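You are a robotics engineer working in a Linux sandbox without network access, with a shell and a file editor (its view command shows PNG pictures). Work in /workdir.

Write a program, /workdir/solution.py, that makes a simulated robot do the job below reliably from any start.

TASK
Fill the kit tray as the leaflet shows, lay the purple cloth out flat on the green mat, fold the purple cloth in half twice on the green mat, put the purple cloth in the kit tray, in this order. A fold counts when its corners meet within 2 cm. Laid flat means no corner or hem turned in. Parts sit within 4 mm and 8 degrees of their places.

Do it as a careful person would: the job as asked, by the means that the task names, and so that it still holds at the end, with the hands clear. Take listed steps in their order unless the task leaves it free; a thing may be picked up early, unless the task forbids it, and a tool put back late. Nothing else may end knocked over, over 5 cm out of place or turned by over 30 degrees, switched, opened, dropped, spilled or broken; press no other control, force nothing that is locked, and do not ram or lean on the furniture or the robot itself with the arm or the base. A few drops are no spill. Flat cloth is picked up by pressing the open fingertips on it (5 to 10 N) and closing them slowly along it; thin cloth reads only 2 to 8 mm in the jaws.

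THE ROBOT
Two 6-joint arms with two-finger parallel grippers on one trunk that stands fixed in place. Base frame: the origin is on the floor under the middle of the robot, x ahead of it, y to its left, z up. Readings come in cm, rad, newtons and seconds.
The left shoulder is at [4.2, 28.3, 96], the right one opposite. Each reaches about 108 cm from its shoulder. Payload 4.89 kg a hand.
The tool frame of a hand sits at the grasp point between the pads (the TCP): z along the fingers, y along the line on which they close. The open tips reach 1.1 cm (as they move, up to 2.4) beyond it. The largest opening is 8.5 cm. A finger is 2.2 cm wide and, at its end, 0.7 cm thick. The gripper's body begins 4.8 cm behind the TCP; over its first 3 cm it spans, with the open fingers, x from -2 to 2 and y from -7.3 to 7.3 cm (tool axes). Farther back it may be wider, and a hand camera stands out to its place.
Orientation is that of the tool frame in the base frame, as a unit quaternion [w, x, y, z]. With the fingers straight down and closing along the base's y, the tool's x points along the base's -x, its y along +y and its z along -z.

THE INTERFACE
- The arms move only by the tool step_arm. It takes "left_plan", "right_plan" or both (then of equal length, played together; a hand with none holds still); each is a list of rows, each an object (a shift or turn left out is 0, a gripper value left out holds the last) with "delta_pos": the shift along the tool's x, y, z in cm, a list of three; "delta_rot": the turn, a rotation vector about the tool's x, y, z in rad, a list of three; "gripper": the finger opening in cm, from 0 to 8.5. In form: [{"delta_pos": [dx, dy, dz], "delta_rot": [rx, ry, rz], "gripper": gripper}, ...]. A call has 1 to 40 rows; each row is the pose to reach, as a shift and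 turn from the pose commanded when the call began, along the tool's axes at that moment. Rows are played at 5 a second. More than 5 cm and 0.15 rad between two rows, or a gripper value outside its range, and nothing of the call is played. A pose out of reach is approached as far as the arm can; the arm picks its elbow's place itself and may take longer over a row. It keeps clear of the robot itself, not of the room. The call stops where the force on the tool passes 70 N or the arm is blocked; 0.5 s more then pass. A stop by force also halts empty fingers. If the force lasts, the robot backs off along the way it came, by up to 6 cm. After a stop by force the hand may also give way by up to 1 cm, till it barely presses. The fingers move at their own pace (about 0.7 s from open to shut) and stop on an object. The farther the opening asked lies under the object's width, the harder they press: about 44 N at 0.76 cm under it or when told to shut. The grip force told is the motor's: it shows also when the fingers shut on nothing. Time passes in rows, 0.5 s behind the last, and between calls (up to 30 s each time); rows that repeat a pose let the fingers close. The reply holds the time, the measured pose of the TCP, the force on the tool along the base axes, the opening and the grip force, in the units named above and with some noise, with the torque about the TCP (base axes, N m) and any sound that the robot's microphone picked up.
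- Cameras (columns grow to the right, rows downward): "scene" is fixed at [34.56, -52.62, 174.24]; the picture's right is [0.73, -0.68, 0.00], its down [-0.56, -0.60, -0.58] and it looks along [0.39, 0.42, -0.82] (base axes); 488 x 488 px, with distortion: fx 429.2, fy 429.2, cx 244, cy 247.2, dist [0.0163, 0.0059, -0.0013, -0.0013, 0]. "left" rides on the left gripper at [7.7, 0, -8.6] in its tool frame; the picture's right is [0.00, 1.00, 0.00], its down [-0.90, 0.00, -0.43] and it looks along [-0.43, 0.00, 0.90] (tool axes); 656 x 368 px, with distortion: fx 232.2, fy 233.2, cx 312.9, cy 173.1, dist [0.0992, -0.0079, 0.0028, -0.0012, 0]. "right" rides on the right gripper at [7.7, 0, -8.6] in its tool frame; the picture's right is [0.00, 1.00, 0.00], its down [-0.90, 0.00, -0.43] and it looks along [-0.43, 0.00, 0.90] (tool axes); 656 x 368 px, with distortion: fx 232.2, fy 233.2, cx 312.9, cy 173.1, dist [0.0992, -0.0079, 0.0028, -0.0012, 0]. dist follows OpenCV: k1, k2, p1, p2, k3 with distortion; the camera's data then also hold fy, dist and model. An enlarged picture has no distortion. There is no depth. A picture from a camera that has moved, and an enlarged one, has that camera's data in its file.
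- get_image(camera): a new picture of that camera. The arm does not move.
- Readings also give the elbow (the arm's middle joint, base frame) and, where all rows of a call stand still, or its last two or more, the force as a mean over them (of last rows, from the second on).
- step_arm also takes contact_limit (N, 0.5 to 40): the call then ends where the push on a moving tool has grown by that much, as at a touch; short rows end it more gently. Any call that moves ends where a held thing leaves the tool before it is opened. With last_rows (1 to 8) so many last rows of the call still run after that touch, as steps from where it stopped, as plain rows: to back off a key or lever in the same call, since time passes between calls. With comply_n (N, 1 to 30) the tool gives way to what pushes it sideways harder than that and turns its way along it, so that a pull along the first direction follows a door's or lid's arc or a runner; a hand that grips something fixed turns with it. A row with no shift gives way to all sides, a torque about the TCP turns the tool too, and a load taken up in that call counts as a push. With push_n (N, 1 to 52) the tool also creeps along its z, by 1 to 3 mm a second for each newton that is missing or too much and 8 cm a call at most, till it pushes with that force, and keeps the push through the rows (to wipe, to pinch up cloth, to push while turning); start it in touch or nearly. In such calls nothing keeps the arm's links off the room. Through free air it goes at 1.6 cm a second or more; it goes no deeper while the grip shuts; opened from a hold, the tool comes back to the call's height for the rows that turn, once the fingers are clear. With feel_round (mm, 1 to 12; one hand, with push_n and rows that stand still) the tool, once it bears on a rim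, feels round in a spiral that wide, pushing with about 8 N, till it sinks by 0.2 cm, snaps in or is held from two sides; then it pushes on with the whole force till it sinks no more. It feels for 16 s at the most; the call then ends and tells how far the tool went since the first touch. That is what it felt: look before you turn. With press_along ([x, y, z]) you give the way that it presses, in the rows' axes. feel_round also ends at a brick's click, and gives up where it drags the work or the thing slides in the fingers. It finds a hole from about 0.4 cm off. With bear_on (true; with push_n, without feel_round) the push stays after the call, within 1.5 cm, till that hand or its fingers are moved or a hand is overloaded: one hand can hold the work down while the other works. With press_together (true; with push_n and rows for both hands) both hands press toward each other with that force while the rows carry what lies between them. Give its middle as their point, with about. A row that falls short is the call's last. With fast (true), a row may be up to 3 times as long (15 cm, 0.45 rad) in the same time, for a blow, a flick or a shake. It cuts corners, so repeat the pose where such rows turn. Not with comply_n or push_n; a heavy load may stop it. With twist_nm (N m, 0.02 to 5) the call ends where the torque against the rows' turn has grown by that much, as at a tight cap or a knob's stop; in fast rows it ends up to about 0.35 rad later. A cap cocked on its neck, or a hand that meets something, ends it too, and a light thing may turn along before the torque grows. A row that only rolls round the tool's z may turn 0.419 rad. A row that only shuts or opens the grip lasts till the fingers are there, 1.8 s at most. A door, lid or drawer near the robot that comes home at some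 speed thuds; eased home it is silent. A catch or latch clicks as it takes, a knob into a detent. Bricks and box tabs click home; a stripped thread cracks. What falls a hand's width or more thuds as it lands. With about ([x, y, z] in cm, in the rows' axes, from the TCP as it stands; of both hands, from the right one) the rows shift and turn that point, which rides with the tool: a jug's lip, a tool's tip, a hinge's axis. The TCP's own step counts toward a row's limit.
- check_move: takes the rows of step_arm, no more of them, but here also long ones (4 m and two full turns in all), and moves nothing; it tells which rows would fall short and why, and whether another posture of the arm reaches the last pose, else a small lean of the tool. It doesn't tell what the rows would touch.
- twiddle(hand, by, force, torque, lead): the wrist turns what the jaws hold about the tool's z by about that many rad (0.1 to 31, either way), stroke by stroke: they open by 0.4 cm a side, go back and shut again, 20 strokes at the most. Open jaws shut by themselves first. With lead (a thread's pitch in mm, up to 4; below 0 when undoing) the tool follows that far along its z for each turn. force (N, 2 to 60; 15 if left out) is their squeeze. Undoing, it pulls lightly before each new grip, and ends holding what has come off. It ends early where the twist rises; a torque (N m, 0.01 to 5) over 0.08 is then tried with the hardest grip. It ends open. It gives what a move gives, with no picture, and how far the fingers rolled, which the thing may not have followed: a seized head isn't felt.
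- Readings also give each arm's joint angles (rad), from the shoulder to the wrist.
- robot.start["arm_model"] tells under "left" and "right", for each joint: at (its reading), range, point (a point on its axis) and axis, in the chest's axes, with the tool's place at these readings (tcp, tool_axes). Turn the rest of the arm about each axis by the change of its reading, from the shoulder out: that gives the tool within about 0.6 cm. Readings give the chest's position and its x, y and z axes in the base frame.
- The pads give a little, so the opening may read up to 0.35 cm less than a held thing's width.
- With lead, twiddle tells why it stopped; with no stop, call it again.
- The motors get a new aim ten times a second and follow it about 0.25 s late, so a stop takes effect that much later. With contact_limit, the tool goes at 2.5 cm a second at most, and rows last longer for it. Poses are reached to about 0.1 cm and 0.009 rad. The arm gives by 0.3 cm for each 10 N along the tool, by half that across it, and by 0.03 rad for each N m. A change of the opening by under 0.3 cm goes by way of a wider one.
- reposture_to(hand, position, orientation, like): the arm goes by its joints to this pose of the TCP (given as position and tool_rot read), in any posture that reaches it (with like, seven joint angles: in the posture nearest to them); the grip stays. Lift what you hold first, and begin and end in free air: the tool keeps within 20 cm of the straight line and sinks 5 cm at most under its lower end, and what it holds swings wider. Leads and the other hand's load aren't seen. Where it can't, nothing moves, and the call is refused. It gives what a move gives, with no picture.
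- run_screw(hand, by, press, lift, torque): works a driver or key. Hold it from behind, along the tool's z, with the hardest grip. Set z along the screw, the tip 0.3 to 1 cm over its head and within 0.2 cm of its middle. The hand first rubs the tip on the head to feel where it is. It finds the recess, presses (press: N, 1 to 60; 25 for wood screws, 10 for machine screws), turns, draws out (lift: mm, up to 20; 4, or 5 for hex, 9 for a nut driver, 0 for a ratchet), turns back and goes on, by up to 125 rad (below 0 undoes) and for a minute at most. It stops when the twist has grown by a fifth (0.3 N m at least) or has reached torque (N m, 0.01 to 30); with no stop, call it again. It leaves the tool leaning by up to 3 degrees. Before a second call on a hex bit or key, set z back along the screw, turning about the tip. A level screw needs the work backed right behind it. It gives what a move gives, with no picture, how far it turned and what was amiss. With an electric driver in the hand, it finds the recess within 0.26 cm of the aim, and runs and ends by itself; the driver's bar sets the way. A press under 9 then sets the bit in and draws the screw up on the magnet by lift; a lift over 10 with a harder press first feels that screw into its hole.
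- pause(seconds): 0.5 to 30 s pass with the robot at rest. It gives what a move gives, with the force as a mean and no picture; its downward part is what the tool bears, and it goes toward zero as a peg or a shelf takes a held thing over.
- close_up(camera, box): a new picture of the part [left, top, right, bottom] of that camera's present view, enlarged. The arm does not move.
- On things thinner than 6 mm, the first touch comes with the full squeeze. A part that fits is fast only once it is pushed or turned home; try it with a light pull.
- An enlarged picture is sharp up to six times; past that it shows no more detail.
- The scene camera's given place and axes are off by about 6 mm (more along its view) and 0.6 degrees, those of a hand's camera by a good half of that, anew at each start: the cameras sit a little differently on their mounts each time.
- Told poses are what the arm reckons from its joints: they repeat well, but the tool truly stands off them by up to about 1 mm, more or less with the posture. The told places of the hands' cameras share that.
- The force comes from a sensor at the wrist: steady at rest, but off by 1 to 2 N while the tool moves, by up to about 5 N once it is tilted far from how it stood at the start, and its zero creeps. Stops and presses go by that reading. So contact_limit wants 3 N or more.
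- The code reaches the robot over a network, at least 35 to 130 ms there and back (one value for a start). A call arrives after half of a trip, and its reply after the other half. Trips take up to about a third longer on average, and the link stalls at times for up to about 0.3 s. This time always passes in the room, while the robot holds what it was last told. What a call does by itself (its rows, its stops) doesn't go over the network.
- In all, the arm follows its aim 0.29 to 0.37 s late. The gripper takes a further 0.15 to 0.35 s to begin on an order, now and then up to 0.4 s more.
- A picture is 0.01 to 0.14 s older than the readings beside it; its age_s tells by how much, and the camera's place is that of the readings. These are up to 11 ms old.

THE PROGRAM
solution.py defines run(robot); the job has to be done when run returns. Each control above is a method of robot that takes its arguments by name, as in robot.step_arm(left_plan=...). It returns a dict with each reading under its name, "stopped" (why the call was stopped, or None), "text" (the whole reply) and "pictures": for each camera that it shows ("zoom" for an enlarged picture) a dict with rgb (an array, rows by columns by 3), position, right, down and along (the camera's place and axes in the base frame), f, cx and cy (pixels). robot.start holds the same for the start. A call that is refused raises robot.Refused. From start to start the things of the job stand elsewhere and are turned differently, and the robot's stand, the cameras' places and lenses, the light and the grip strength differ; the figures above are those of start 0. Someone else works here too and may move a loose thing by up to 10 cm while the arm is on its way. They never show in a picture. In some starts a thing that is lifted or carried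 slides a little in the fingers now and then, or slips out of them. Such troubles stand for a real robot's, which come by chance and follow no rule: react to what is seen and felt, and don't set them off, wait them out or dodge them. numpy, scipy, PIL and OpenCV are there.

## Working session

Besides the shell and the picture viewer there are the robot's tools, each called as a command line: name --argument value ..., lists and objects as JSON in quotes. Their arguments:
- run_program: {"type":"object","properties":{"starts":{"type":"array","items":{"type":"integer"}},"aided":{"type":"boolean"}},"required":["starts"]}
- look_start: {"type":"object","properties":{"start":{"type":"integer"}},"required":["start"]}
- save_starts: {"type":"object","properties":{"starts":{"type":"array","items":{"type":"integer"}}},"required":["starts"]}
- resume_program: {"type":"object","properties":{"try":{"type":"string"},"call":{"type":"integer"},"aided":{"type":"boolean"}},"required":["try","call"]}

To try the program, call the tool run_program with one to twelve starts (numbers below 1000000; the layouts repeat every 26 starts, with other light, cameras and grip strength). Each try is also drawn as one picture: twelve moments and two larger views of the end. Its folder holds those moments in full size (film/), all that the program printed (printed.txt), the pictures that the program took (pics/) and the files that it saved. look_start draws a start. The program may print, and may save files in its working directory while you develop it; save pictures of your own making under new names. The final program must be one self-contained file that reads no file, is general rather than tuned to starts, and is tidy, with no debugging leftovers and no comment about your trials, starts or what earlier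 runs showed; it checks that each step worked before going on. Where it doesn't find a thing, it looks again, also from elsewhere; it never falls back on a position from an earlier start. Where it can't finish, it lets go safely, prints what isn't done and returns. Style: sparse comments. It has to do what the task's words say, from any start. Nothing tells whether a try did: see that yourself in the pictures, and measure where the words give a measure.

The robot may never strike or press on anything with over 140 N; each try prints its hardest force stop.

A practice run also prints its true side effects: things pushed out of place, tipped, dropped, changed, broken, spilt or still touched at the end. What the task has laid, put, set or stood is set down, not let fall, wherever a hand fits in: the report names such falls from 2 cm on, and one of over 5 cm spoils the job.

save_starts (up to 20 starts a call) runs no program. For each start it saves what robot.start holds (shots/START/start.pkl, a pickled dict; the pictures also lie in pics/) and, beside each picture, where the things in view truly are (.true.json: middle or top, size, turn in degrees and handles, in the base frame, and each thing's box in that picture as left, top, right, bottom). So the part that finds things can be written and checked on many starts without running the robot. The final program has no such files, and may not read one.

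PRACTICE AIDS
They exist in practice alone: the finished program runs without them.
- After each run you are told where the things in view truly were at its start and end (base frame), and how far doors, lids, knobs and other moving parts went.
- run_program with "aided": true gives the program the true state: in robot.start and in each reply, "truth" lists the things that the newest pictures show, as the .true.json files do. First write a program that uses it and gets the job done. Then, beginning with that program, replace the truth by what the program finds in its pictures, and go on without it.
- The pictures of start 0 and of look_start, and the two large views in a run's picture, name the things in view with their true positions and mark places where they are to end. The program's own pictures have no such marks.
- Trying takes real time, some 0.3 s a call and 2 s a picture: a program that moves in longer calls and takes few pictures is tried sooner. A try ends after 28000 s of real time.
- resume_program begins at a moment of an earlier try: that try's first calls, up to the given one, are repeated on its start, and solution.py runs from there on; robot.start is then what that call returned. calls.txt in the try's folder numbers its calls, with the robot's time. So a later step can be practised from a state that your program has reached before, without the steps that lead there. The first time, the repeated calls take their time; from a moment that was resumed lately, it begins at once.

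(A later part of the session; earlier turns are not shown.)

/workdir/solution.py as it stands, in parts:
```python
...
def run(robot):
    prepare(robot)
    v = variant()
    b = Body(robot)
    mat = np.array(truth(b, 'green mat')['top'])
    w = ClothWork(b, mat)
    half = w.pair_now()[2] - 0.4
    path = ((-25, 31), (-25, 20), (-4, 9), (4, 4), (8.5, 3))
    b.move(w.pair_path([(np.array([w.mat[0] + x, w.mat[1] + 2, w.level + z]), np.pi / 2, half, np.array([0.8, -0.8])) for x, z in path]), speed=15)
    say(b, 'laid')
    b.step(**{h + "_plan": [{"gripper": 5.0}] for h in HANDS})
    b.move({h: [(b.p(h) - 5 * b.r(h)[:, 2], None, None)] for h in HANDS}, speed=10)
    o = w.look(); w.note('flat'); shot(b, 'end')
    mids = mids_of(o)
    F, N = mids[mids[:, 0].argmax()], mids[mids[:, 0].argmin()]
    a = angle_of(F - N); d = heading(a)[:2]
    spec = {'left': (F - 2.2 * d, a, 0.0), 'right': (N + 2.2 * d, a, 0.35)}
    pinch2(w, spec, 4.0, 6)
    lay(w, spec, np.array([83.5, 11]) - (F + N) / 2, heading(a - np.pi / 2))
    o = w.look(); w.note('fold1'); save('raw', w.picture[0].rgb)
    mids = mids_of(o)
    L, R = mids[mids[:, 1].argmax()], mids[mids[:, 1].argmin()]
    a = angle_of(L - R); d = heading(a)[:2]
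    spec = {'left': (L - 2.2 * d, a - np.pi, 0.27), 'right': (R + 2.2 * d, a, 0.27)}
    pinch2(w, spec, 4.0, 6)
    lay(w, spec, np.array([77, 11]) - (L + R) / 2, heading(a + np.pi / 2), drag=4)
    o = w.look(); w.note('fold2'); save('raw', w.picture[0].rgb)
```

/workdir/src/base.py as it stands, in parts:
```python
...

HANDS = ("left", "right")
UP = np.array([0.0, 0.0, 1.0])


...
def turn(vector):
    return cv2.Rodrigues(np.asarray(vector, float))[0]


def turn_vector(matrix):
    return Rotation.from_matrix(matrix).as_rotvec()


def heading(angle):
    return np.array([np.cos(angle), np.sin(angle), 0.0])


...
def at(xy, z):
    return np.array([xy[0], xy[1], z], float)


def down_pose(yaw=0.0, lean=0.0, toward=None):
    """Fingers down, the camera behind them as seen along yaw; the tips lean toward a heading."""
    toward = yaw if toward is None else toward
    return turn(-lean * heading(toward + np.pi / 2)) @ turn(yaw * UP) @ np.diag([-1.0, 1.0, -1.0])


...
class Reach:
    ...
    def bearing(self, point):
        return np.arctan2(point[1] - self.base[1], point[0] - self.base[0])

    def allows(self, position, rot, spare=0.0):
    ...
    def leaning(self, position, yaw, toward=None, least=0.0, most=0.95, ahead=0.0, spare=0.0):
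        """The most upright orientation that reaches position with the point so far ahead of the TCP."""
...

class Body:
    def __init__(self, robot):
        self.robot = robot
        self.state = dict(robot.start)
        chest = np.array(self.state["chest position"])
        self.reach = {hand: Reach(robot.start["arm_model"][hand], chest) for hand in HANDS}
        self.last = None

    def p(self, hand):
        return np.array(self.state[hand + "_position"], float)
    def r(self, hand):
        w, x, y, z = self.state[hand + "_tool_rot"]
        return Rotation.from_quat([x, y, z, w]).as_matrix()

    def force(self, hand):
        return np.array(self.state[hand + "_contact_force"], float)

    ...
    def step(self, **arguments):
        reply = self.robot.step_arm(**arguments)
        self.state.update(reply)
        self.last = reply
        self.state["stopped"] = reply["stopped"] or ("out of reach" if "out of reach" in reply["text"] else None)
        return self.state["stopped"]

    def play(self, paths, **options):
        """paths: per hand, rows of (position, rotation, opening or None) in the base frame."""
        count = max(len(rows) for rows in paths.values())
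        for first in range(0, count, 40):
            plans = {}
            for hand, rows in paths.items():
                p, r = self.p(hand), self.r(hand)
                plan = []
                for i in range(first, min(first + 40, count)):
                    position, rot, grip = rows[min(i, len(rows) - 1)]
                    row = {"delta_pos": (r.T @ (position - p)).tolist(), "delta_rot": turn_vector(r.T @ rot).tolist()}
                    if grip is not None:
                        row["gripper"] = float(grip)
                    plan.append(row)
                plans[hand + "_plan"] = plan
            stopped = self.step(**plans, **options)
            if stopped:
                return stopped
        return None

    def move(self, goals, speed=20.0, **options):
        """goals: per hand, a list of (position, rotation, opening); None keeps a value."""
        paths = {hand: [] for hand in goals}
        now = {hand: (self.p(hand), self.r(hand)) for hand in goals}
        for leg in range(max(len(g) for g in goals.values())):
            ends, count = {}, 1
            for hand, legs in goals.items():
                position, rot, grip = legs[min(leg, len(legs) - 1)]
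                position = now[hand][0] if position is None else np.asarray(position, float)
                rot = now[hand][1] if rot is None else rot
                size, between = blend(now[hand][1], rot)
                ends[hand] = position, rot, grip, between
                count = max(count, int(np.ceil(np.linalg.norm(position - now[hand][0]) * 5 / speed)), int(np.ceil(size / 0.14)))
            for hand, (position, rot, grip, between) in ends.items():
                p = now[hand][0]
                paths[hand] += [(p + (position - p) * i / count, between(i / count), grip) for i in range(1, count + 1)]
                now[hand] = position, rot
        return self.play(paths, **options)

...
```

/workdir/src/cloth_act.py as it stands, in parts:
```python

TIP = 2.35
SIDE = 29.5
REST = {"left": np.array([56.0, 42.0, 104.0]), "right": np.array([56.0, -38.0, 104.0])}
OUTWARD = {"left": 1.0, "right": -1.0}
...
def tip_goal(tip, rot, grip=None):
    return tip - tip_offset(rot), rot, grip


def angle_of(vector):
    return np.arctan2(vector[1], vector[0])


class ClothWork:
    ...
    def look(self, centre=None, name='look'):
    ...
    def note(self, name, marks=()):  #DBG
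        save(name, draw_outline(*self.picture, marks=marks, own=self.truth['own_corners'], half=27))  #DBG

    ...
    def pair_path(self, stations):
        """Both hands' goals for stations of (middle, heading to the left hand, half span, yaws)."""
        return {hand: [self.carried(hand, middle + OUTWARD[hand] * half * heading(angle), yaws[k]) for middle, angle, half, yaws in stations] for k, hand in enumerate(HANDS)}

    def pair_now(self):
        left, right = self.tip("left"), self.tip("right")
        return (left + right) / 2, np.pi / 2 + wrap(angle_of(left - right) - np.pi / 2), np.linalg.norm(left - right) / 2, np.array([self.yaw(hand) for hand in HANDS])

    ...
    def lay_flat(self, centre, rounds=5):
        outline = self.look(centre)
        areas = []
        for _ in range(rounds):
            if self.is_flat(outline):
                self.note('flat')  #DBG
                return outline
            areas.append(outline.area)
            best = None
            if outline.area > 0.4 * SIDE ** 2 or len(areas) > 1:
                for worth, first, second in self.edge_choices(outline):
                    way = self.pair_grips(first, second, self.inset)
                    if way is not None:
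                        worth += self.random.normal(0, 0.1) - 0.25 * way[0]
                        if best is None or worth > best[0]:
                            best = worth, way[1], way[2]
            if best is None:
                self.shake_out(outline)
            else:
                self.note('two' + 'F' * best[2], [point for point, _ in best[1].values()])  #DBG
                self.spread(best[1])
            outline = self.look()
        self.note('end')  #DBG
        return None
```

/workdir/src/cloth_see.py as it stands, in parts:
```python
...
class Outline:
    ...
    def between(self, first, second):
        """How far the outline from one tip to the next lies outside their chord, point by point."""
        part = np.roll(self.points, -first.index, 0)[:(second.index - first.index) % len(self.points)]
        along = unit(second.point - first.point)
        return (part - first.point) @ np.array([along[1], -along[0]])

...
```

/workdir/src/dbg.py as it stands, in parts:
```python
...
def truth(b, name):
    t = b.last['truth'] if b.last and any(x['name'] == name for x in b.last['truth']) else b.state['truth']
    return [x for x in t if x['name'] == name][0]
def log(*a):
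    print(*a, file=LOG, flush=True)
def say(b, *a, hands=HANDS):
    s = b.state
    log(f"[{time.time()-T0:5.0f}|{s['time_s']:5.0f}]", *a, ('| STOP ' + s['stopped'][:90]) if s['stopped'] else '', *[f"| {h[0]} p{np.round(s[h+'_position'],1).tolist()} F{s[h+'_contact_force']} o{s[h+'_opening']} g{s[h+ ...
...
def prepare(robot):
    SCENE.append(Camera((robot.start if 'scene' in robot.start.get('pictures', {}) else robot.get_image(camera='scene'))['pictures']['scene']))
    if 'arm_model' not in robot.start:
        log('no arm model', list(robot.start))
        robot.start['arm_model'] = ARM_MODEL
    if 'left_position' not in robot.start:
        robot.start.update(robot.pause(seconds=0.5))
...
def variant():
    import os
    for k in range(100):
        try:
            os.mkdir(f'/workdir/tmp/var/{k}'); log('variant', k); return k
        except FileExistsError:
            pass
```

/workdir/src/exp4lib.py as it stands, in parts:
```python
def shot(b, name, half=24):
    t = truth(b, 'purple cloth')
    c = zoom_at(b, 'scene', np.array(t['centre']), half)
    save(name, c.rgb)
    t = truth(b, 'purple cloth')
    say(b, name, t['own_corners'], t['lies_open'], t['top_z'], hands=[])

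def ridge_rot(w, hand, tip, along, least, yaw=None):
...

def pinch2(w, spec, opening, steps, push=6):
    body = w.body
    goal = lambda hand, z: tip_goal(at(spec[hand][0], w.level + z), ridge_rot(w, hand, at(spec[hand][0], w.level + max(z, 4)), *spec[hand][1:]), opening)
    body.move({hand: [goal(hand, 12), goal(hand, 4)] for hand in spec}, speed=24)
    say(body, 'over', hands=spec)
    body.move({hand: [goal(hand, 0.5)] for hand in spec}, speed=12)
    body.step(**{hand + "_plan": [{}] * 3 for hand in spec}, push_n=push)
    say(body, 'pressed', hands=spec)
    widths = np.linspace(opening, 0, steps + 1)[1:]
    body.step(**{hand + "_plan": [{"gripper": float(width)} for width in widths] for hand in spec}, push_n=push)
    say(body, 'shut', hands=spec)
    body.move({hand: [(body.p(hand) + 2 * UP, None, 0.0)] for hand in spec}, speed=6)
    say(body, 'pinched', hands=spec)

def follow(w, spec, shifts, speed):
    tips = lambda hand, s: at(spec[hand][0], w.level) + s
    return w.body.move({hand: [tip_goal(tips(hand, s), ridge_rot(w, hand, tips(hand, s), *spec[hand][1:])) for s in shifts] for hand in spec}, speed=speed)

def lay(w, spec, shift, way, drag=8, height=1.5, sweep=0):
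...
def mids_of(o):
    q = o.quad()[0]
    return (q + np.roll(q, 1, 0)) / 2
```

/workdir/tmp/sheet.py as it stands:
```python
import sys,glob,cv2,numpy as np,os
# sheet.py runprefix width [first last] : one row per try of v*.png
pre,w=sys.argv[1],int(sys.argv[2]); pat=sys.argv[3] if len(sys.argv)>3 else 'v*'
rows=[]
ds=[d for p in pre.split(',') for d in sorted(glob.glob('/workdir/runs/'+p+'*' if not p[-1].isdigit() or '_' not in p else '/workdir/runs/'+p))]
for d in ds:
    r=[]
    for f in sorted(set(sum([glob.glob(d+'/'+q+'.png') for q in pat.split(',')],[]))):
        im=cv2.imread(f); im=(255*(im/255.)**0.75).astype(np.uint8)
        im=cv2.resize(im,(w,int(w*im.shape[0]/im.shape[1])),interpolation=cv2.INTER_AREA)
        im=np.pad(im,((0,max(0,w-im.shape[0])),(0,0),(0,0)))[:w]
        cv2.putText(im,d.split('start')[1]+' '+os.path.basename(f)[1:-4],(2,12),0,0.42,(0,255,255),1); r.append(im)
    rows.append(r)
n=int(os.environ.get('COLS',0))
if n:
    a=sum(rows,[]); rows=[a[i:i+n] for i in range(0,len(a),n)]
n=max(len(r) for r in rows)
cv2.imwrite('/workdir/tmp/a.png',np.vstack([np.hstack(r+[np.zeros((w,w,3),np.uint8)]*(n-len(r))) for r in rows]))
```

```bash
cd /workdir; cat runs/020_start50/log.txt | cut -c1-320; COLS=5 python3 tmp/sheet.py 020 380
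```

```text
variant 0
[   27|   74] laid  | l p[95.0, 30.4, 79.5] F[-0.2, -2.7, 0.2] o0.2 g7.4 | r p[94.7, 5.8, 79.5] F[-1.3, 2.7, 0.3] o0.28 g6.8
[   36|   81] look [[69.6, 33.4, 74.8], [69.7, 4.0, 75.0], [98.3, 3.9, 75.4], [99.2, 31.3, 74.5]] 0.94 76.4 area 820 off 0.86 
[   37|   81] end [[69.6, 33.4, 74.8], [69.7, 4.0, 75.0], [98.3, 3.9, 75.4], [99.2, 31.3, 74.5]] 0.94 76.4 
[   40|   86] over  | l p[96.8, 18.2, 80.7] F[-0.6, 0.1, -0.2] o4.0 g0.0 | r p[72.0, 19.0, 80.9] F[-0.7, 0.1, -0.6] o3.95 g0.0
[   44|   89] pressed  | l p[97.0, 18.0, 76.7] F[-1.3, 0.1, 4.8] o4.0 g0.7 | r p[72.4, 19.0, 76.8] F[-2.5, -0.6, 2.9] o4.0 g0.2
[   70|   98] shut  | l p[97.0, 18.0, 76.9] F[-0.9, 1.4, 6.1] o0.68 g3.4 | r p[72.5, 19.0, 77.0] F[-0.9, 1.2, 7.3] o0.68 g6.4
[   76|   99] pinched  | l p[97.0, 18.0, 78.5] F[-0.5, 0.0, -0.1] o0.25 g23.1 | r p[72.4, 19.0, 78.6] F[-0.9, 0.6, -0.7] o0.25 g23.0
[   86|  103] up | STOP stopped in row 4 (left hand): the force on the tool changed by as much as was asked; the c | l p[97.1, 18.0, 94.7] F[-2.7, 0.3, -0.7] o0.25 g22.6 | r p[71.9, 19.0, 94.7] F[0.5, 0.3, -0.5] o0.25 g22.6
[   87|  103] up [[69.4, 21.2, 79.7], [68.7, 16.8, 79.7], [98.0, 16.1, 78.1], [99.0, 18.7, 80.7]] 0.12 93.7 | STOP stopped in row 4 (left hand): the force on the tool changed by as much as was asked; the c
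[   92|  104] laid | STOP out of reach | l p[96.8, 27.5, 94.6] F[-1.0, -0.3, -0.2] o0.25 g22.7 | r p[71.5, 26.6, 94.7] F[-1.7, 0.5, -0.9] o0.25 g22.7
[   93|  104] laid [[69.0, 28.8, 79.6], [68.6, 24.3, 79.5], [97.4, 26.8, 77.6], [98.6, 27.7, 80.5]] 0.11 93.5 | STOP out of reach
[  103|  112] look [[66.7, 28.5, 74.1], [66.4, 25.5, 74.1], [94.0, 24.0, 74.5], [94.9, 28.2, 74.3]] 0.3 78.8 area 277 off 2.21 
no reach right [82.50536699 25.45997066 86.2       ]
no reach right [82.50536699 25.45997066 78.2       ]
[  108|  118] over | STOP out of reach | l p[81.3, 30.7, 88.8] F[0.0, -0.9, 0.6] o4.0 g0.0 | r p[81.8, 22.2, 88.9] F[-1.3, -0.1, -0.3] o4.0 g0.1
no reach right [82.50536699 25.45997066 78.2       ]
[  110|  120] pressed  | l p[81.3, 30.5, 84.2] F[0.2, -1.0, 0.8] o4.0 g0.1 | r p[81.6, 23.1, 85.5] F[-1.4, -0.3, 0.5] o4.0 g0.1
[  112|  122] shut | STOP out of reach | l p[81.3, 30.3, 83.3] F[0.0, -0.6, 0.9] o1.32 g0.0 | r p[81.4, 23.6, 85.0] F[-0.9, 0.1, 0.2] o1.35 g0.1
[  114|  124] pinched  | l p[81.4, 30.3, 85.3] F[0.0, -1.1, 0.5] o0.0 g17.8 | r p[81.4, 23.5, 87.0] F[-0.9, -0.1, -0.4] o0.0 g18.8
no reach right [82.50536699 25.45997066 92.2       ]
[  118|  129] up  | l p[80.6, 33.4, 87.7] F[0.2, -1.2, 0.6] o0.0 g17.5 | r p[81.9, 20.6, 86.9] F[-0.9, -0.2, 0.5] o0.0 g19.3
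[  119|  129] up [[66.7, 28.5, 74.1], [66.4, 25.5, 74.1], [94.0, 24.0, 74.5], [94.9, 28.2, 74.3]] 0.3 78.8 
no reach right [90.79827899  8.33430012 92.2       ]
no reach right [87.86779429  7.69222583 87.2       ]
[  122|  132] laid | STOP out of reach | l p[85.1, 25.4, 91.7] F[0.0, -1.0, 0.3] o0.0 g18.2 | r p[86.3, 13.8, 90.7] F[-1.2, 0.2, 0.3] o0.0 g18.4
[  122|  132] laid [[66.7, 28.5, 74.1], [66.4, 25.5, 74.1], [94.0, 24.0, 74.5], [94.9, 28.2, 74.3]] 0.3 78.8 | STOP out of reach
[  130|  141] look [[66.7, 28.5, 74.1], [66.4, 25.5, 74.1], [94.0, 24.0, 74.5], [94.9, 28.2, 74.3]] 0.3 78.8 area 277 off 2.13 
```

View /workdir/tmp/a.png

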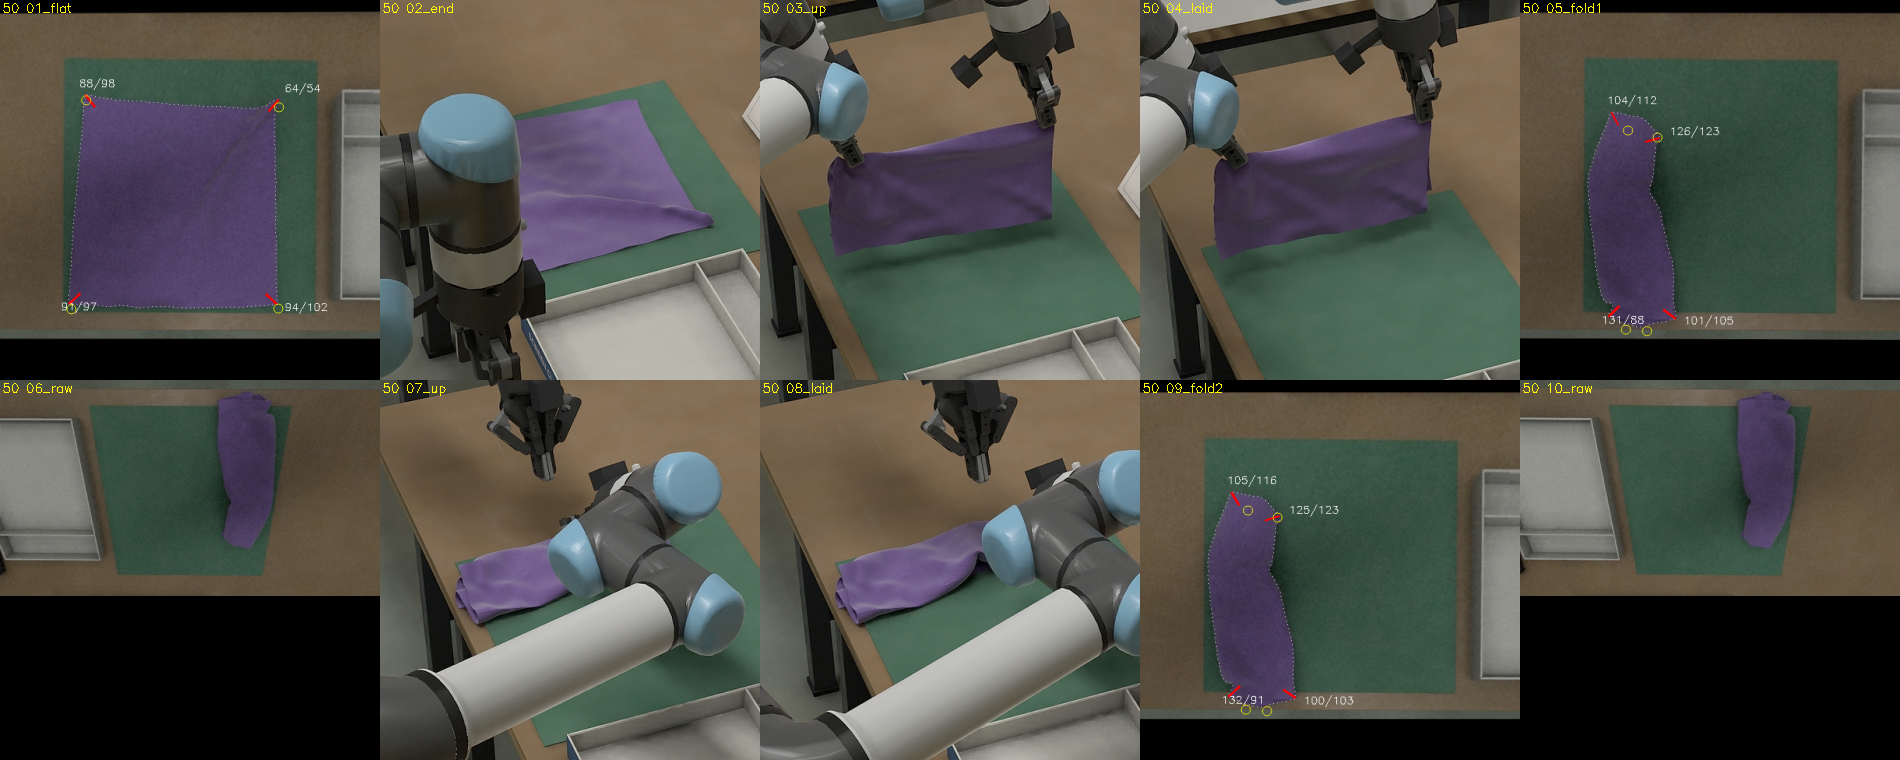

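```bash
cd /workdir/src; cat > exp5.py <<'EOF'

def run(robot):
    prepare(robot)
    v = variant()
    b = Body(robot)
    mat = np.array(truth(b, 'green mat')['top'])
    w = ClothWork(b, mat)
    half = w.pair_now()[2] - 0.4
    path = ((-25, 31), (-25, 20), (-16, 9), (-8, 4), (-3.5, 3))
    b.move(w.pair_path([(np.array([w.mat[0] + x, w.mat[1], w.level + z]), np.pi / 2, half, np.array([0.8, -0.8])) for x, z in path]), speed=15)
    say(b, 'laid')
    b.step(**{h + "_plan": [{"gripper": 5.0}] for h in HANDS})
    b.move({h: [(b.p(h) - 5 * b.r(h)[:, 2], None, None)] for h in HANDS}, speed=10)
    o = w.look(); w.note('part'); shot(b, 'part')
    tips = sorted(sorted(o.tips, key=lambda t: -t.point[0])[:2], key=lambda t: -t.point[1])
    starts = {h: at(t.point + 2.8 * t.inward, w.level + 0.2) for h, t in zip(HANDS, tips)}
    span = np.linalg.norm(starts['left'] - starts['right'])
    log('span', span)
    ends = {h: at(w.mat + [10.3, OUTWARD[h] * 12.9], w.level + 0.2) for h in HANDS}
    rots = {h: b.reach[h].leaning(ends[h] + 4 * UP, b.reach[h].bearing(ends[h]), ahead=TIP, spare=1.0) for h in HANDS}
    b.move({h: [tip_goal(starts[h] + 10 * UP, rots[h], 0.0), tip_goal(starts[h] + 0.4 * UP, rots[h])] for h in HANDS}, speed=20)
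    b.step(**{h + "_plan": [{}] * 4 for h in HANDS}, push_n=5)
    say(b, 'pressed')
    b.move({h: [(b.p(h) + ends[h] - starts[h], None, None)] for h in HANDS}, speed=5, push_n=5)
    say(b, 'dragged')
    b.move({h: [(b.p(h) + 4 * UP, None, None)] for h in HANDS}, speed=10)
    o = w.look(); w.note('flat'); shot(b, 'end')
    rng = np.random.default_rng(1)
    import pickle
    out = []
    for k in range(120):
        h = HANDS[k % 2]; R = b.reach[h]
        az = -OUTWARD[h] * rng.uniform(-0.2, 0.9); z = rng.choice([77, 85, 95, 108])
        rot = down_pose(az + rng.uniform(-1.7, 1.7), rng.uniform(0, 0.9), az + rng.uniform(-1.5, 1.5))
        rs = [r for r in np.arange(60, 115, 0.1) if R.allows(at(R.base + r * heading(az), z), rot)]
        if not rs: continue
        p = at(R.base + (rs[-1] + 3) * heading(az), z)
        r0 = b.r(h)
        rep = robot.check_move(**{h + '_plan': [{'delta_pos': (r0.T @ (p - b.p(h))).tolist(), 'delta_rot': turn_vector(r0.T @ rot).tolist()}]})
        out.append((h, p, rot, rep['text']))
    pickle.dump(out, open('checks.pkl', 'wb'))
EOF
cat base.py dbg.py cloth_see.py cloth_act.py exp4lib.py exp5.py > ../solution.py; rm -rf ../tmp/var; mkdir ../tmp/var
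```

```text
(no output)
```

resume_program --try "009_start50" --call 31 --aided true

```text
start 50: the program ran to its end; ended at 107 s after 136 calls; force stops 0; side effects: none; picture: runs/021_start50/film.png
truly, at the start (base frame, cm): kit tray middle [84.5, -14.5, 75.7], turned -90.0 degrees; foam block middle [93.0, -30.8, 76.1], turned 175.0 degrees; blue spray bottle middle [88.7, -38.4, 78.8], turned -26.0 degrees; green refill bottle middle [70.4, -30.8, 78.1], turned -7.0 degrees; yellow swab tube middle [84.6, -49.3, 77.6], turned 95.0 degrees; red lens brush middle [100.6, -43.6, 77.9], turned 56.0 degrees; purple cloth middle [83.5, 47.5, 76.2], its own corners [[74.9, 52.7, 75.6], [81.7, 45.4, 74.3], [79.2, 42.7, 76.0], [86.0, 58.3, 74.1]], 24% lying open; green mat top [86.5, 16.5, 74.2], turned -90.0 degrees; kit tray top [81.5, -14.5, 74.3], turned -90.0 degrees
truly, at the end (base frame, cm): kit tray middle [84.5, -14.5, 75.7], turned -90.0 degrees; foam block middle [93.0, -30.8, 76.1], turned 175.0 degrees; blue spray bottle middle [88.7, -38.4, 78.8], turned -26.0 degrees; green refill bottle middle [70.4, -30.8, 78.1], turned -7.0 degrees; yellow swab tube middle [84.6, -49.3, 77.6], turned 95.0 degrees; red lens brush middle [100.6, -43.6, 77.9], turned 56.0 degrees; purple cloth middle [79.8, 21.3, 74.2], its own corners [[70.3, 39.6, 74.3], [62.7, 11.9, 70.9], [89.6, 2.8, 74.4], [98.6, 30.6, 74.4]], 98% lying open; green mat top [86.5, 16.5, 74.2], turned -90.0 degrees; kit tray top [81.5, -14.5, 74.3], turned -90.0 degrees
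```

```bash
cd /workdir; cat runs/021_start50/log.txt | cut -c1-320; COLS=4 python3 tmp/sheet.py 021 440; python3 -c "
import pickle,re
o=pickle.load(open('runs/021_start50/checks.pkl','rb'))
print(o[0][3]); print([re.findall(r'short by ([\d.]+) cm and ([\d.]+)',x[3])[:1] for x in o][:120].__repr__().replace(\"'\",'').replace(' ',''))"
```

```text
variant 0
[   29|   73] laid  | l p[83.0, 28.4, 79.5] F[-0.7, -2.3, -0.2] o0.2 g7.4 | r p[82.9, 4.4, 79.6] F[-0.2, 1.7, -0.6] o0.28 g6.7
[   42|   80] look [[63.9, 32.0, 66.2], [64.3, 3.7, 63.9], [84.7, 1.0, 74.7], [87.0, 29.2, 74.5]] 0.69 75.5 area 578 off 0.67 
[   43|   80] part [[63.9, 32.0, 66.2], [64.3, 3.7, 63.9], [84.7, 1.0, 74.7], [87.0, 29.2, 74.5]] 0.69 75.5 
span 24.588045895156633
[   53|   87] pressed  | l p[85.7, 27.3, 76.8] F[-1.8, 0.3, 5.8] o0.0 g18.4 | r p[83.2, 3.2, 77.0] F[-1.9, 0.1, 1.0] o0.0 g18.8
[   63|   90] dragged  | l p[97.1, 29.2, 76.8] F[-2.1, -0.1, 4.2] o0.0 g18.2 | r p[96.8, 3.8, 76.9] F[-1.8, 0.6, -0.1] o0.0 g18.4
[   71|   95] look [[70.3, 39.6, 74.3], [62.7, 11.9, 70.9], [89.6, 2.8, 74.4], [98.6, 30.6, 74.4]] 0.98 74.9 area 852 off 1.61 
[   71|   95] end [[70.3, 39.6, 74.3], [62.7, 11.9, 70.9], [89.6, 2.8, 74.4], [98.6, 30.6, 74.4]] 0.98 74.9 
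left hand would fall short: row 1 (row 1: joint 3 at its end (1 is at the shoulder); short by 2.6 cm and 0.14 rad; no clear posture reaches the last pose from here)
[[(2.6,0.14)],[(2.5,0.07)],[(5.7,0.035)],[(2.2,0.0)],[(5.7,0.105)],[(2.6,0.07)],[(10.0,0.419)],[(2.3,0.052)],[(5.2,0.0)],[(10.6,0.175)],[(5.7,0.105)],[(2.4,0.07)],[(3.5,0.087)],[(2.6,0.017)],[(5.7,0.175)],[(4.6,0.175)],[(6.0,0.07)],[(2.5,0.052)],[(2.2,0.07)],[(8.0,0.07)],[(6.0,0.157)],[(2.6,0.052)],[(5.1,0.122)],[(2.5,0.017)],[(4.8,0.122)],[(2.8,0.052)],[(5.8,0.087)],[(9.6,0.07)],[(4.4,0.052)],[(2.2,0.07)],[(5.7,0.122)],[(2.4,0.017)],[(4.5,0.122)],[(2.7,0.087)],[(6.7,0.017)],[(2.4,0.052)],[(5.7,0.105)],[(8.8,0.105)],[(5.3,0.122)],[(2.6,0.035)],[(2.0,0.122)],[(2.4,0.087)],[(4.9,0.017)],[(2.6,0.017)],[(4.9,0.035)],[(2.6,0.07)],[(5.9,0.14)],[(2.5,0.07)],[(4.8,0.087)],[(2.5,0.017)],[(4.5,0.332)],[(2.5,0.017)],[(15.2,0.175)],[(2.1,0.07)],[(4.7,0.122)],[(2.9,0.052)],[(2.9,0.14)],[(2.8,0.052)],[(2.8,0.122)],[(3.0,0.07)],[(3.7,0.052)],[(3.3,0.087)],[(6.8,0.209)],[(2.2,0.052)],[(5.4,0.279)],[(2.9,0.052)],[(5.1,0.175)],[(2.9,0.017)],[(5.8,0.017)],[(2.8,0.035)],[(5.6,0.07)],[(1.8,0.052)],[(5.7,0.035)],[(3.0,0.052)],[(5.5,0.122)],[(9.3,0.244)],[(5.8,0.052)],[(2.4,0.035)],[(5.4,0.14)],[(2.5,0.035)],[(3.8,0.07)],[(2.8,0.035)],[(5.6,0.035)],[(2.5,0.017)],[(5.6,0.175)],[(2.6,0.017)],[(6.1,0.419)],[(2.9,0.087)],[(6.2,0.175)],[(2.7,0.052)],[(4.9,0.035)],[(2.4,0.017)],[(3.2,0.14)],[(2.9,0.017)],[(5.7,0.07)],[(2.6,0.035)],[(5.1,0.052)],[(2.0,0.07)],[(5.0,0.279)],[(3.2,0.105)],[(3.4,0.07)],[(2.4,0.052)],[(6.8,0.07)],[(2.4,0.052)],[(5.9,0.087)],[(2.1,0.07)],[(3.9,0.035)],[(2.9,0.087)],[(4.5,0.052)],[(3.0,0.017)],[(5.5,0.192)],[(2.3,0.07)],[(3.8,0.07)],[(2.9,0.035)],[(5.4,0.122)],[(2.5,0.017)],[(5.0,0.035)],[(2.8,0.017)],[(6.9,0.244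)],[(2.5,0.087)]]
```

View /workdir/tmp/a.png

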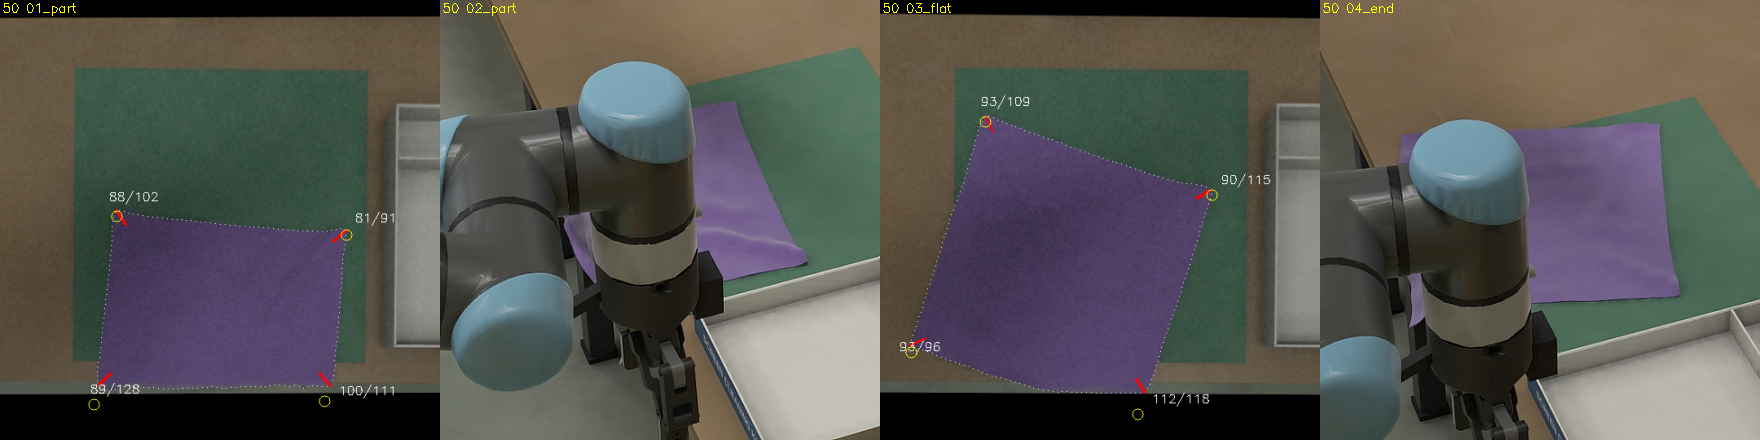

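```bash
cd /workdir/src; python3 - <<'EOF'
s=open('base.py').read()
s=s.replace('''HANDS = ("left", "right")
''','''HANDS = ("left", "right")
TIP = 2.35
''')
s=s.replace('''class Body:
''','''    def nearest(self, position, rot):
        """The pose itself, or else leant about the fingertips until the arm reaches it."""
        tip, across = position + TIP * rot[:, 2], heading(self.bearing(position) + np.pi / 2)
        for lean in np.arange(0, 0.8, 0.01):
            leant = turn(-lean * across) @ rot
            if self.allows(tip - TIP * leant[:, 2], leant):
                return tip - TIP * leant[:, 2], leant
        return position, rot


class Body:
''').replace("        return None\n\n\n    def nearest","        return None\n\n    def nearest")
a=s.index("                paths[hand] += [(p + (position")
e=s.index("        return self.play(paths, **options)")
s=s[:a]+'''                for i in range(1, count + 1):
                    paths[hand].append((*self.reach[hand].nearest(p + (position - p) * i / count, between(i / count)), grip))
                now[hand] = position, rot
'''+s[e:]
s=s.replace("int(np.ceil(size / 0.14))","int(np.ceil(size / 0.12))")
s=s.replace('''        count = max(len(rows) for rows in paths.values())
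        for first''','''        paths = self.even(paths)
        count = max(len(rows) for rows in paths.values())
        for first''')
s=s.replace('''    def play(self, paths''','''    def even(self, paths):
        """The same paths with rows put in wherever a step is too long."""
        before = {hand: (self.p(hand), self.r(hand)) for hand in paths}
        evened = {hand: [] for hand in paths}
        for i in range(max(len(rows) for rows in paths.values())):
            ends = {hand: rows[min(i, len(rows) - 1)] for hand, rows in paths.items()}
            steps = {hand: (ends[hand][0] - before[hand][0], turn_vector(ends[hand][1] @ before[hand][1].T)) for hand in paths}
            count = 1 + int(max(max(np.linalg.norm(shift) / 4.9, np.linalg.norm(twist) / 0.145) for shift, twist in steps.values()))
            for hand, (shift, twist) in steps.items():
                evened[hand] += [(before[hand][0] + shift * k / count, turn(twist * k / count) @ before[hand][1], ends[hand][2]) for k in range(1, count + 1)]
                before[hand] = ends[hand][:2]
        return evened

    def play(self, paths''')
open('base.py','w').write(s)
s=open('cloth_act.py').read()
s=s.replace("TIP = 2.35\n","")
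open('cloth_act.py','w').write(s)
s=open('exp4lib.py').read()
a=s.index('def pinch2(')
e=s.index('def follow')
s=s[:a]+'''def press(b, hands, force):
    for h in hands:
        free = b.force(h)
        for _ in range(3):
            b.step(**{h + "_plan": [{}] * 3}, push_n=force)
            if (free - b.force(h)) @ b.r(h)[:, 2] > 0.55 * force:
                break

def pinch2(w, spec, opening, steps, push=6, quick=True):
    body = w.body
    goal = lambda hand, z: tip_goal(at(spec[hand][0], w.level + z), ridge_rot(w, hand, at(spec[hand][0], w.level + max(z, 4)), *spec[hand][1:]), opening)
    body.move({hand: [goal(hand, 12), goal(hand, 4), goal(hand, 2), goal(hand, 0.6)] for hand in spec}, speed=24)
    say(body, 'over', hands=spec)
    press(body, spec, push)
    say(body, 'pressed', hands=spec)
    widths = np.linspace(opening, 0, steps + 1)[1:]
    rows = [{"gripper": float(width), "delta_pos": [0.03 * (i % 2) * quick, 0, 0]} for i, width in enumerate(widths)]
    body.step(**{hand + "_plan": rows + [{}] * 3 for hand in spec}, push_n=push)
    say(body, 'shut', hands=spec)
    body.move({hand: [(body.p(hand) + 2 * UP, None, 0.0)] for hand in spec}, speed=6)
    say(body, 'pinched', hands=spec)

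'''+s[e:]
open('exp4lib.py','w').write(s)
s=open('exp5.py').read()
s=s[:s.index("    rng = np")].replace('''b.step(**{h + "_plan": [{}] * 4 for h in HANDS}, push_n=5)''','press(b, HANDS, 6)').replace('speed=5, push_n=5','speed=5, push_n=6')
s+='''    mids = mids_of(o)
    F, N = mids[mids[:, 0].argmax()], mids[mids[:, 0].argmin()]
    a = angle_of(F - N); d = heading(a)[:2]
    spec = {'left': (F - 2.2 * d, a, 0.0), 'right': (N + 2.2 * d, a, 0.3)}
    pinch2(w, spec, 4.0, 12)
    lay(w, spec, np.array([83.5, 8]) - (F + N) / 2, heading(a - np.pi / 2))
    o = w.look(); w.note('fold1'); shot(b, 'fold1')
    mids = mids_of(o)
    L, R = mids[mids[:, 1].argmax()], mids[mids[:, 1].argmin()]
    a = angle_of(L - R); d = heading(a)[:2]
    spec = {'left': (L - 2.2 * d, a - np.pi, 0.27), 'right': (R + 2.2 * d, a, 0.27)}
    pinch2(w, spec, 4.0, 12)
    lay(w, spec, np.array([77, 9]) - (L + R) / 2, heading(a + np.pi / 2), drag=4)
    o = w.look(); w.note('fold2'); shot(b, 'fold2')
'''
open('exp5.py','w').write(s)
EOF
cat base.py dbg.py cloth_see.py cloth_act.py exp4lib.py exp5.py > ../solution.py; rm -rf ../tmp/var; mkdir ../tmp/var
```

```text
(no output)
```

resume_program --try "009_start50" --call 31 --aided true

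```text
start 50: the program ran to its end; ended at 158 s after 51 calls; force stops 0; side effects: none; picture: runs/022_start50/film.png
truly, at the start (base frame, cm): kit tray middle [84.5, -14.5, 75.7], turned -90.0 degrees; foam block middle [93.0, -30.8, 76.1], turned 175.0 degrees; blue spray bottle middle [88.7, -38.4, 78.8], turned -26.0 degrees; green refill bottle middle [70.4, -30.8, 78.1], turned -7.0 degrees; yellow swab tube middle [84.6, -49.3, 77.6], turned 95.0 degrees; red lens brush middle [100.6, -43.6, 77.9], turned 56.0 degrees; purple cloth middle [83.5, 47.5, 76.2], its own corners [[74.9, 52.7, 75.6], [81.7, 45.4, 74.3], [79.2, 42.7, 76.0], [86.0, 58.3, 74.1]], 24% lying open; green mat top [86.5, 16.5, 74.2], turned -90.0 degrees; kit tray top [81.5, -14.5, 74.3], turned -90.0 degrees
truly, at the end (base frame, cm): kit tray middle [84.5, -14.5, 75.7], turned -90.0 degrees; foam block middle [93.0, -30.8, 76.1], turned 175.0 degrees; blue spray bottle middle [88.7, -38.4, 78.8], turned -26.0 degrees; green refill bottle middle [70.4, -30.8, 78.1], turned -7.0 degrees; yellow swab tube middle [84.6, -49.3, 77.6], turned 95.0 degrees; red lens brush middle [100.6, -43.6, 77.9], turned 56.0 degrees; purple cloth middle [77.9, 9.0, 75.5], its own corners [[82.6, 19.9, 74.8], [86.2, 4.0, 74.5], [85.3, -2.0, 74.4], [84.2, 17.4, 74.6]], 27% lying open; green mat top [86.5, 16.5, 74.2], turned -90.0 degrees; kit tray top [81.5, -14.5, 74.3], turned -90.0 degrees
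```

```bash
cd /workdir; cat runs/022_start50/log.txt | cut -c1-250; COLS=6 python3 tmp/sheet.py 022 330
```

```text
variant 0
[   29|   73] laid  | l p[83.0, 28.5, 79.5] F[-0.7, -2.5, -0.1] o0.2 g7.4 | r p[82.9, 4.5, 79.6] F[0.2, 1.9, -0.7] o0.28 g6.7
[   42|   80] look [[63.9, 32.1, 66.3], [64.3, 3.7, 63.9], [84.7, 1.0, 74.7], [87.1, 29.2, 74.5]] 0.69 75.5 area 578 off 0.64 
[   43|   80] part [[63.9, 32.1, 66.3], [64.3, 3.7, 63.9], [84.7, 1.0, 74.7], [87.1, 29.2, 74.5]] 0.69 75.5 
span 24.55654040559357
[   56|   87] pressed  | l p[85.7, 27.4, 76.8] F[-1.9, 0.3, 7.0] o0.0 g18.9 | r p[83.2, 3.0, 77.0] F[-3.2, -0.3, 5.5] o0.0 g18.0
[   68|   90] dragged  | l p[97.1, 29.3, 76.8] F[-2.4, -0.6, 4.9] o0.0 g18.6 | r p[96.5, 3.5, 76.9] F[-3.7, 0.5, 3.9] o0.0 g18.6
[   77|   96] look [[69.2, 36.5, 74.7], [63.9, 7.8, 74.4], [92.7, 2.2, 74.3], [98.4, 30.8, 74.4]] 0.99 75.1 area 867 off 0.94 
[   78|   96] end [[69.2, 36.5, 74.7], [63.9, 7.8, 74.4], [92.7, 2.2, 74.3], [98.4, 30.8, 74.4]] 0.99 75.1 
[   84|  101] over  | l p[93.9, 17.0, 77.1] F[-0.4, 0.2, 0.2] o3.95 g0.2 | r p[69.2, 22.2, 77.6] F[-0.9, 0.4, -0.8] o4.0 g0.1
[   93|  105] pressed  | l p[93.9, 17.0, 76.6] F[-0.5, 0.6, 3.0] o4.0 g0.9 | r p[69.5, 22.2, 76.8] F[-3.1, -0.1, 6.2] o4.05 g0.9
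[  109|  109] shut  | l p[94.0, 16.9, 76.8] F[-1.6, -1.4, 6.3] o0.25 g14.8 | r p[69.5, 22.1, 76.9] F[-0.7, -0.7, 5.4] o0.28 g16.5
[  115|  110] pinched  | l p[94.0, 17.0, 78.4] F[-0.6, 0.0, -0.9] o0.25 g15.3 | r p[69.5, 22.1, 78.5] F[-1.0, 0.6, -0.9] o0.25 g14.6
[  127|  114] up | STOP stopped in row 4 (left hand): the force on the tool changed by as much as was asked; the c | l p[94.3, 16.8, 94.6] F[-3.3, 0.5, 0.0] o0.25 g15.3 | r p[69.0, 22.0, 94.8] F[1.5, -0.2, -0.4] o0.25 g15.3
[  128|  114] up [[66.5, 22.9, 79.7], [66.6, 20.3, 79.8], [95.6, 15.2, 79.2], [95.5, 16.2, 79.0]] 0.1 94.2 | STOP stopped in row 4 (left hand): the force on the tool changed by as much as was asked; the c
[  133|  115] laid | STOP out of reach | l p[96.4, 19.0, 94.6] F[-6.6, 0.7, -0.4] o0.25 g15.1 | r p[70.5, 23.5, 94.6] F[4.7, -0.5, -0.5] o0.25 g15.0
[  134|  115] laid [[68.6, 24.0, 79.3], [68.7, 21.2, 79.4], [97.8, 16.9, 79.5], [97.6, 17.7, 79.3]] 0.1 93.8 | STOP out of reach
[  151|  123] look [[66.5, 27.0, 74.1], [66.2, 23.6, 74.2], [94.8, 18.6, 74.4], [94.7, 20.1, 74.3]] 0.33 78.2 area 282 off 1.77 
[  152|  123] fold1 [[66.5, 27.0, 74.1], [66.2, 23.6, 74.2], [94.8, 18.6, 74.4], [94.7, 20.1, 74.3]] 0.33 78.2 
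[  159|  128] over  | l p[81.9, 24.6, 77.2] F[0.4, -0.7, 0.7] o4.05 g0.1 | r p[81.0, 19.5, 77.1] F[-0.8, -0.1, -0.1] o4.0 g0.3
[  173|  132] pressed  | l p[81.8, 24.5, 76.8] F[1.0, 2.2, 6.2] o4.05 g0.5 | r p[81.1, 19.6, 77.0] F[-3.2, -3.4, 4.8] o4.0 g0.0
[  220|  143] shut  | l p[81.9, 24.6, 77.0] F[0.0, 1.7, 6.1] o0.25 g16.6 | r p[81.2, 19.6, 77.1] F[-0.2, -3.1, 5.1] o0.45 g2.4
[  229|  144] pinched  | l p[81.9, 24.6, 78.7] F[1.5, 1.3, -1.4] o0.25 g16.4 | r p[81.1, 19.7, 78.8] F[-2.0, -1.9, 1.3] o0.2 g22.8
[  245|  148] up | STOP stopped in row 3 (left hand): the force on the tool changed by as much as was asked; the c | l p[81.9, 24.7, 94.8] F[-0.1, -0.7, 0.1] o0.25 g16.4 | r p[80.8, 19.4, 94.7] F[-1.3, -0.6, 0.0] o0.2 g23.1
[  246|  148] up [[79.9, 34.7, 79.6], [82.5, 21.3, 75.1], [81.8, 17.3, 75.3], [85.4, 29.1, 78.8]] 0.15 94.1 | STOP stopped in row 3 (left hand): the force on the tool changed by as much as was asked; the c
[  277|  154] laid  | l p[71.5, 12.6, 78.3] F[3.4, 12.2, -0.1] o0.25 g16.7 | r p[70.6, 7.4, 78.1] F[-4.4, -15.1, 1.4] o0.2 g22.7
[  278|  154] laid [[82.8, 19.6, 74.3], [85.9, 3.8, 74.5], [84.7, -1.9, 74.5], [83.8, 17.4, 75.2]] 0.25 78.6 
[  293|  158] look [[82.6, 19.9, 74.8], [86.2, 4.0, 74.5], [85.3, -2.0, 74.4], [84.2, 17.4, 74.6]] 0.27 78.2 area 236 off 1.95 | STOP stopped in row 3 (left hand): the arm was blocked (hand on the other arm); the commanded p
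[  294|  158] fold2 [[82.6, 19.9, 74.8], [86.2, 4.0, 74.5], [85.3, -2.0, 74.4], [84.2, 17.4, 74.6]] 0.27 78.2 | STOP stopped in row 3 (left hand): the arm was blocked (hand on the other arm); the commanded p
```

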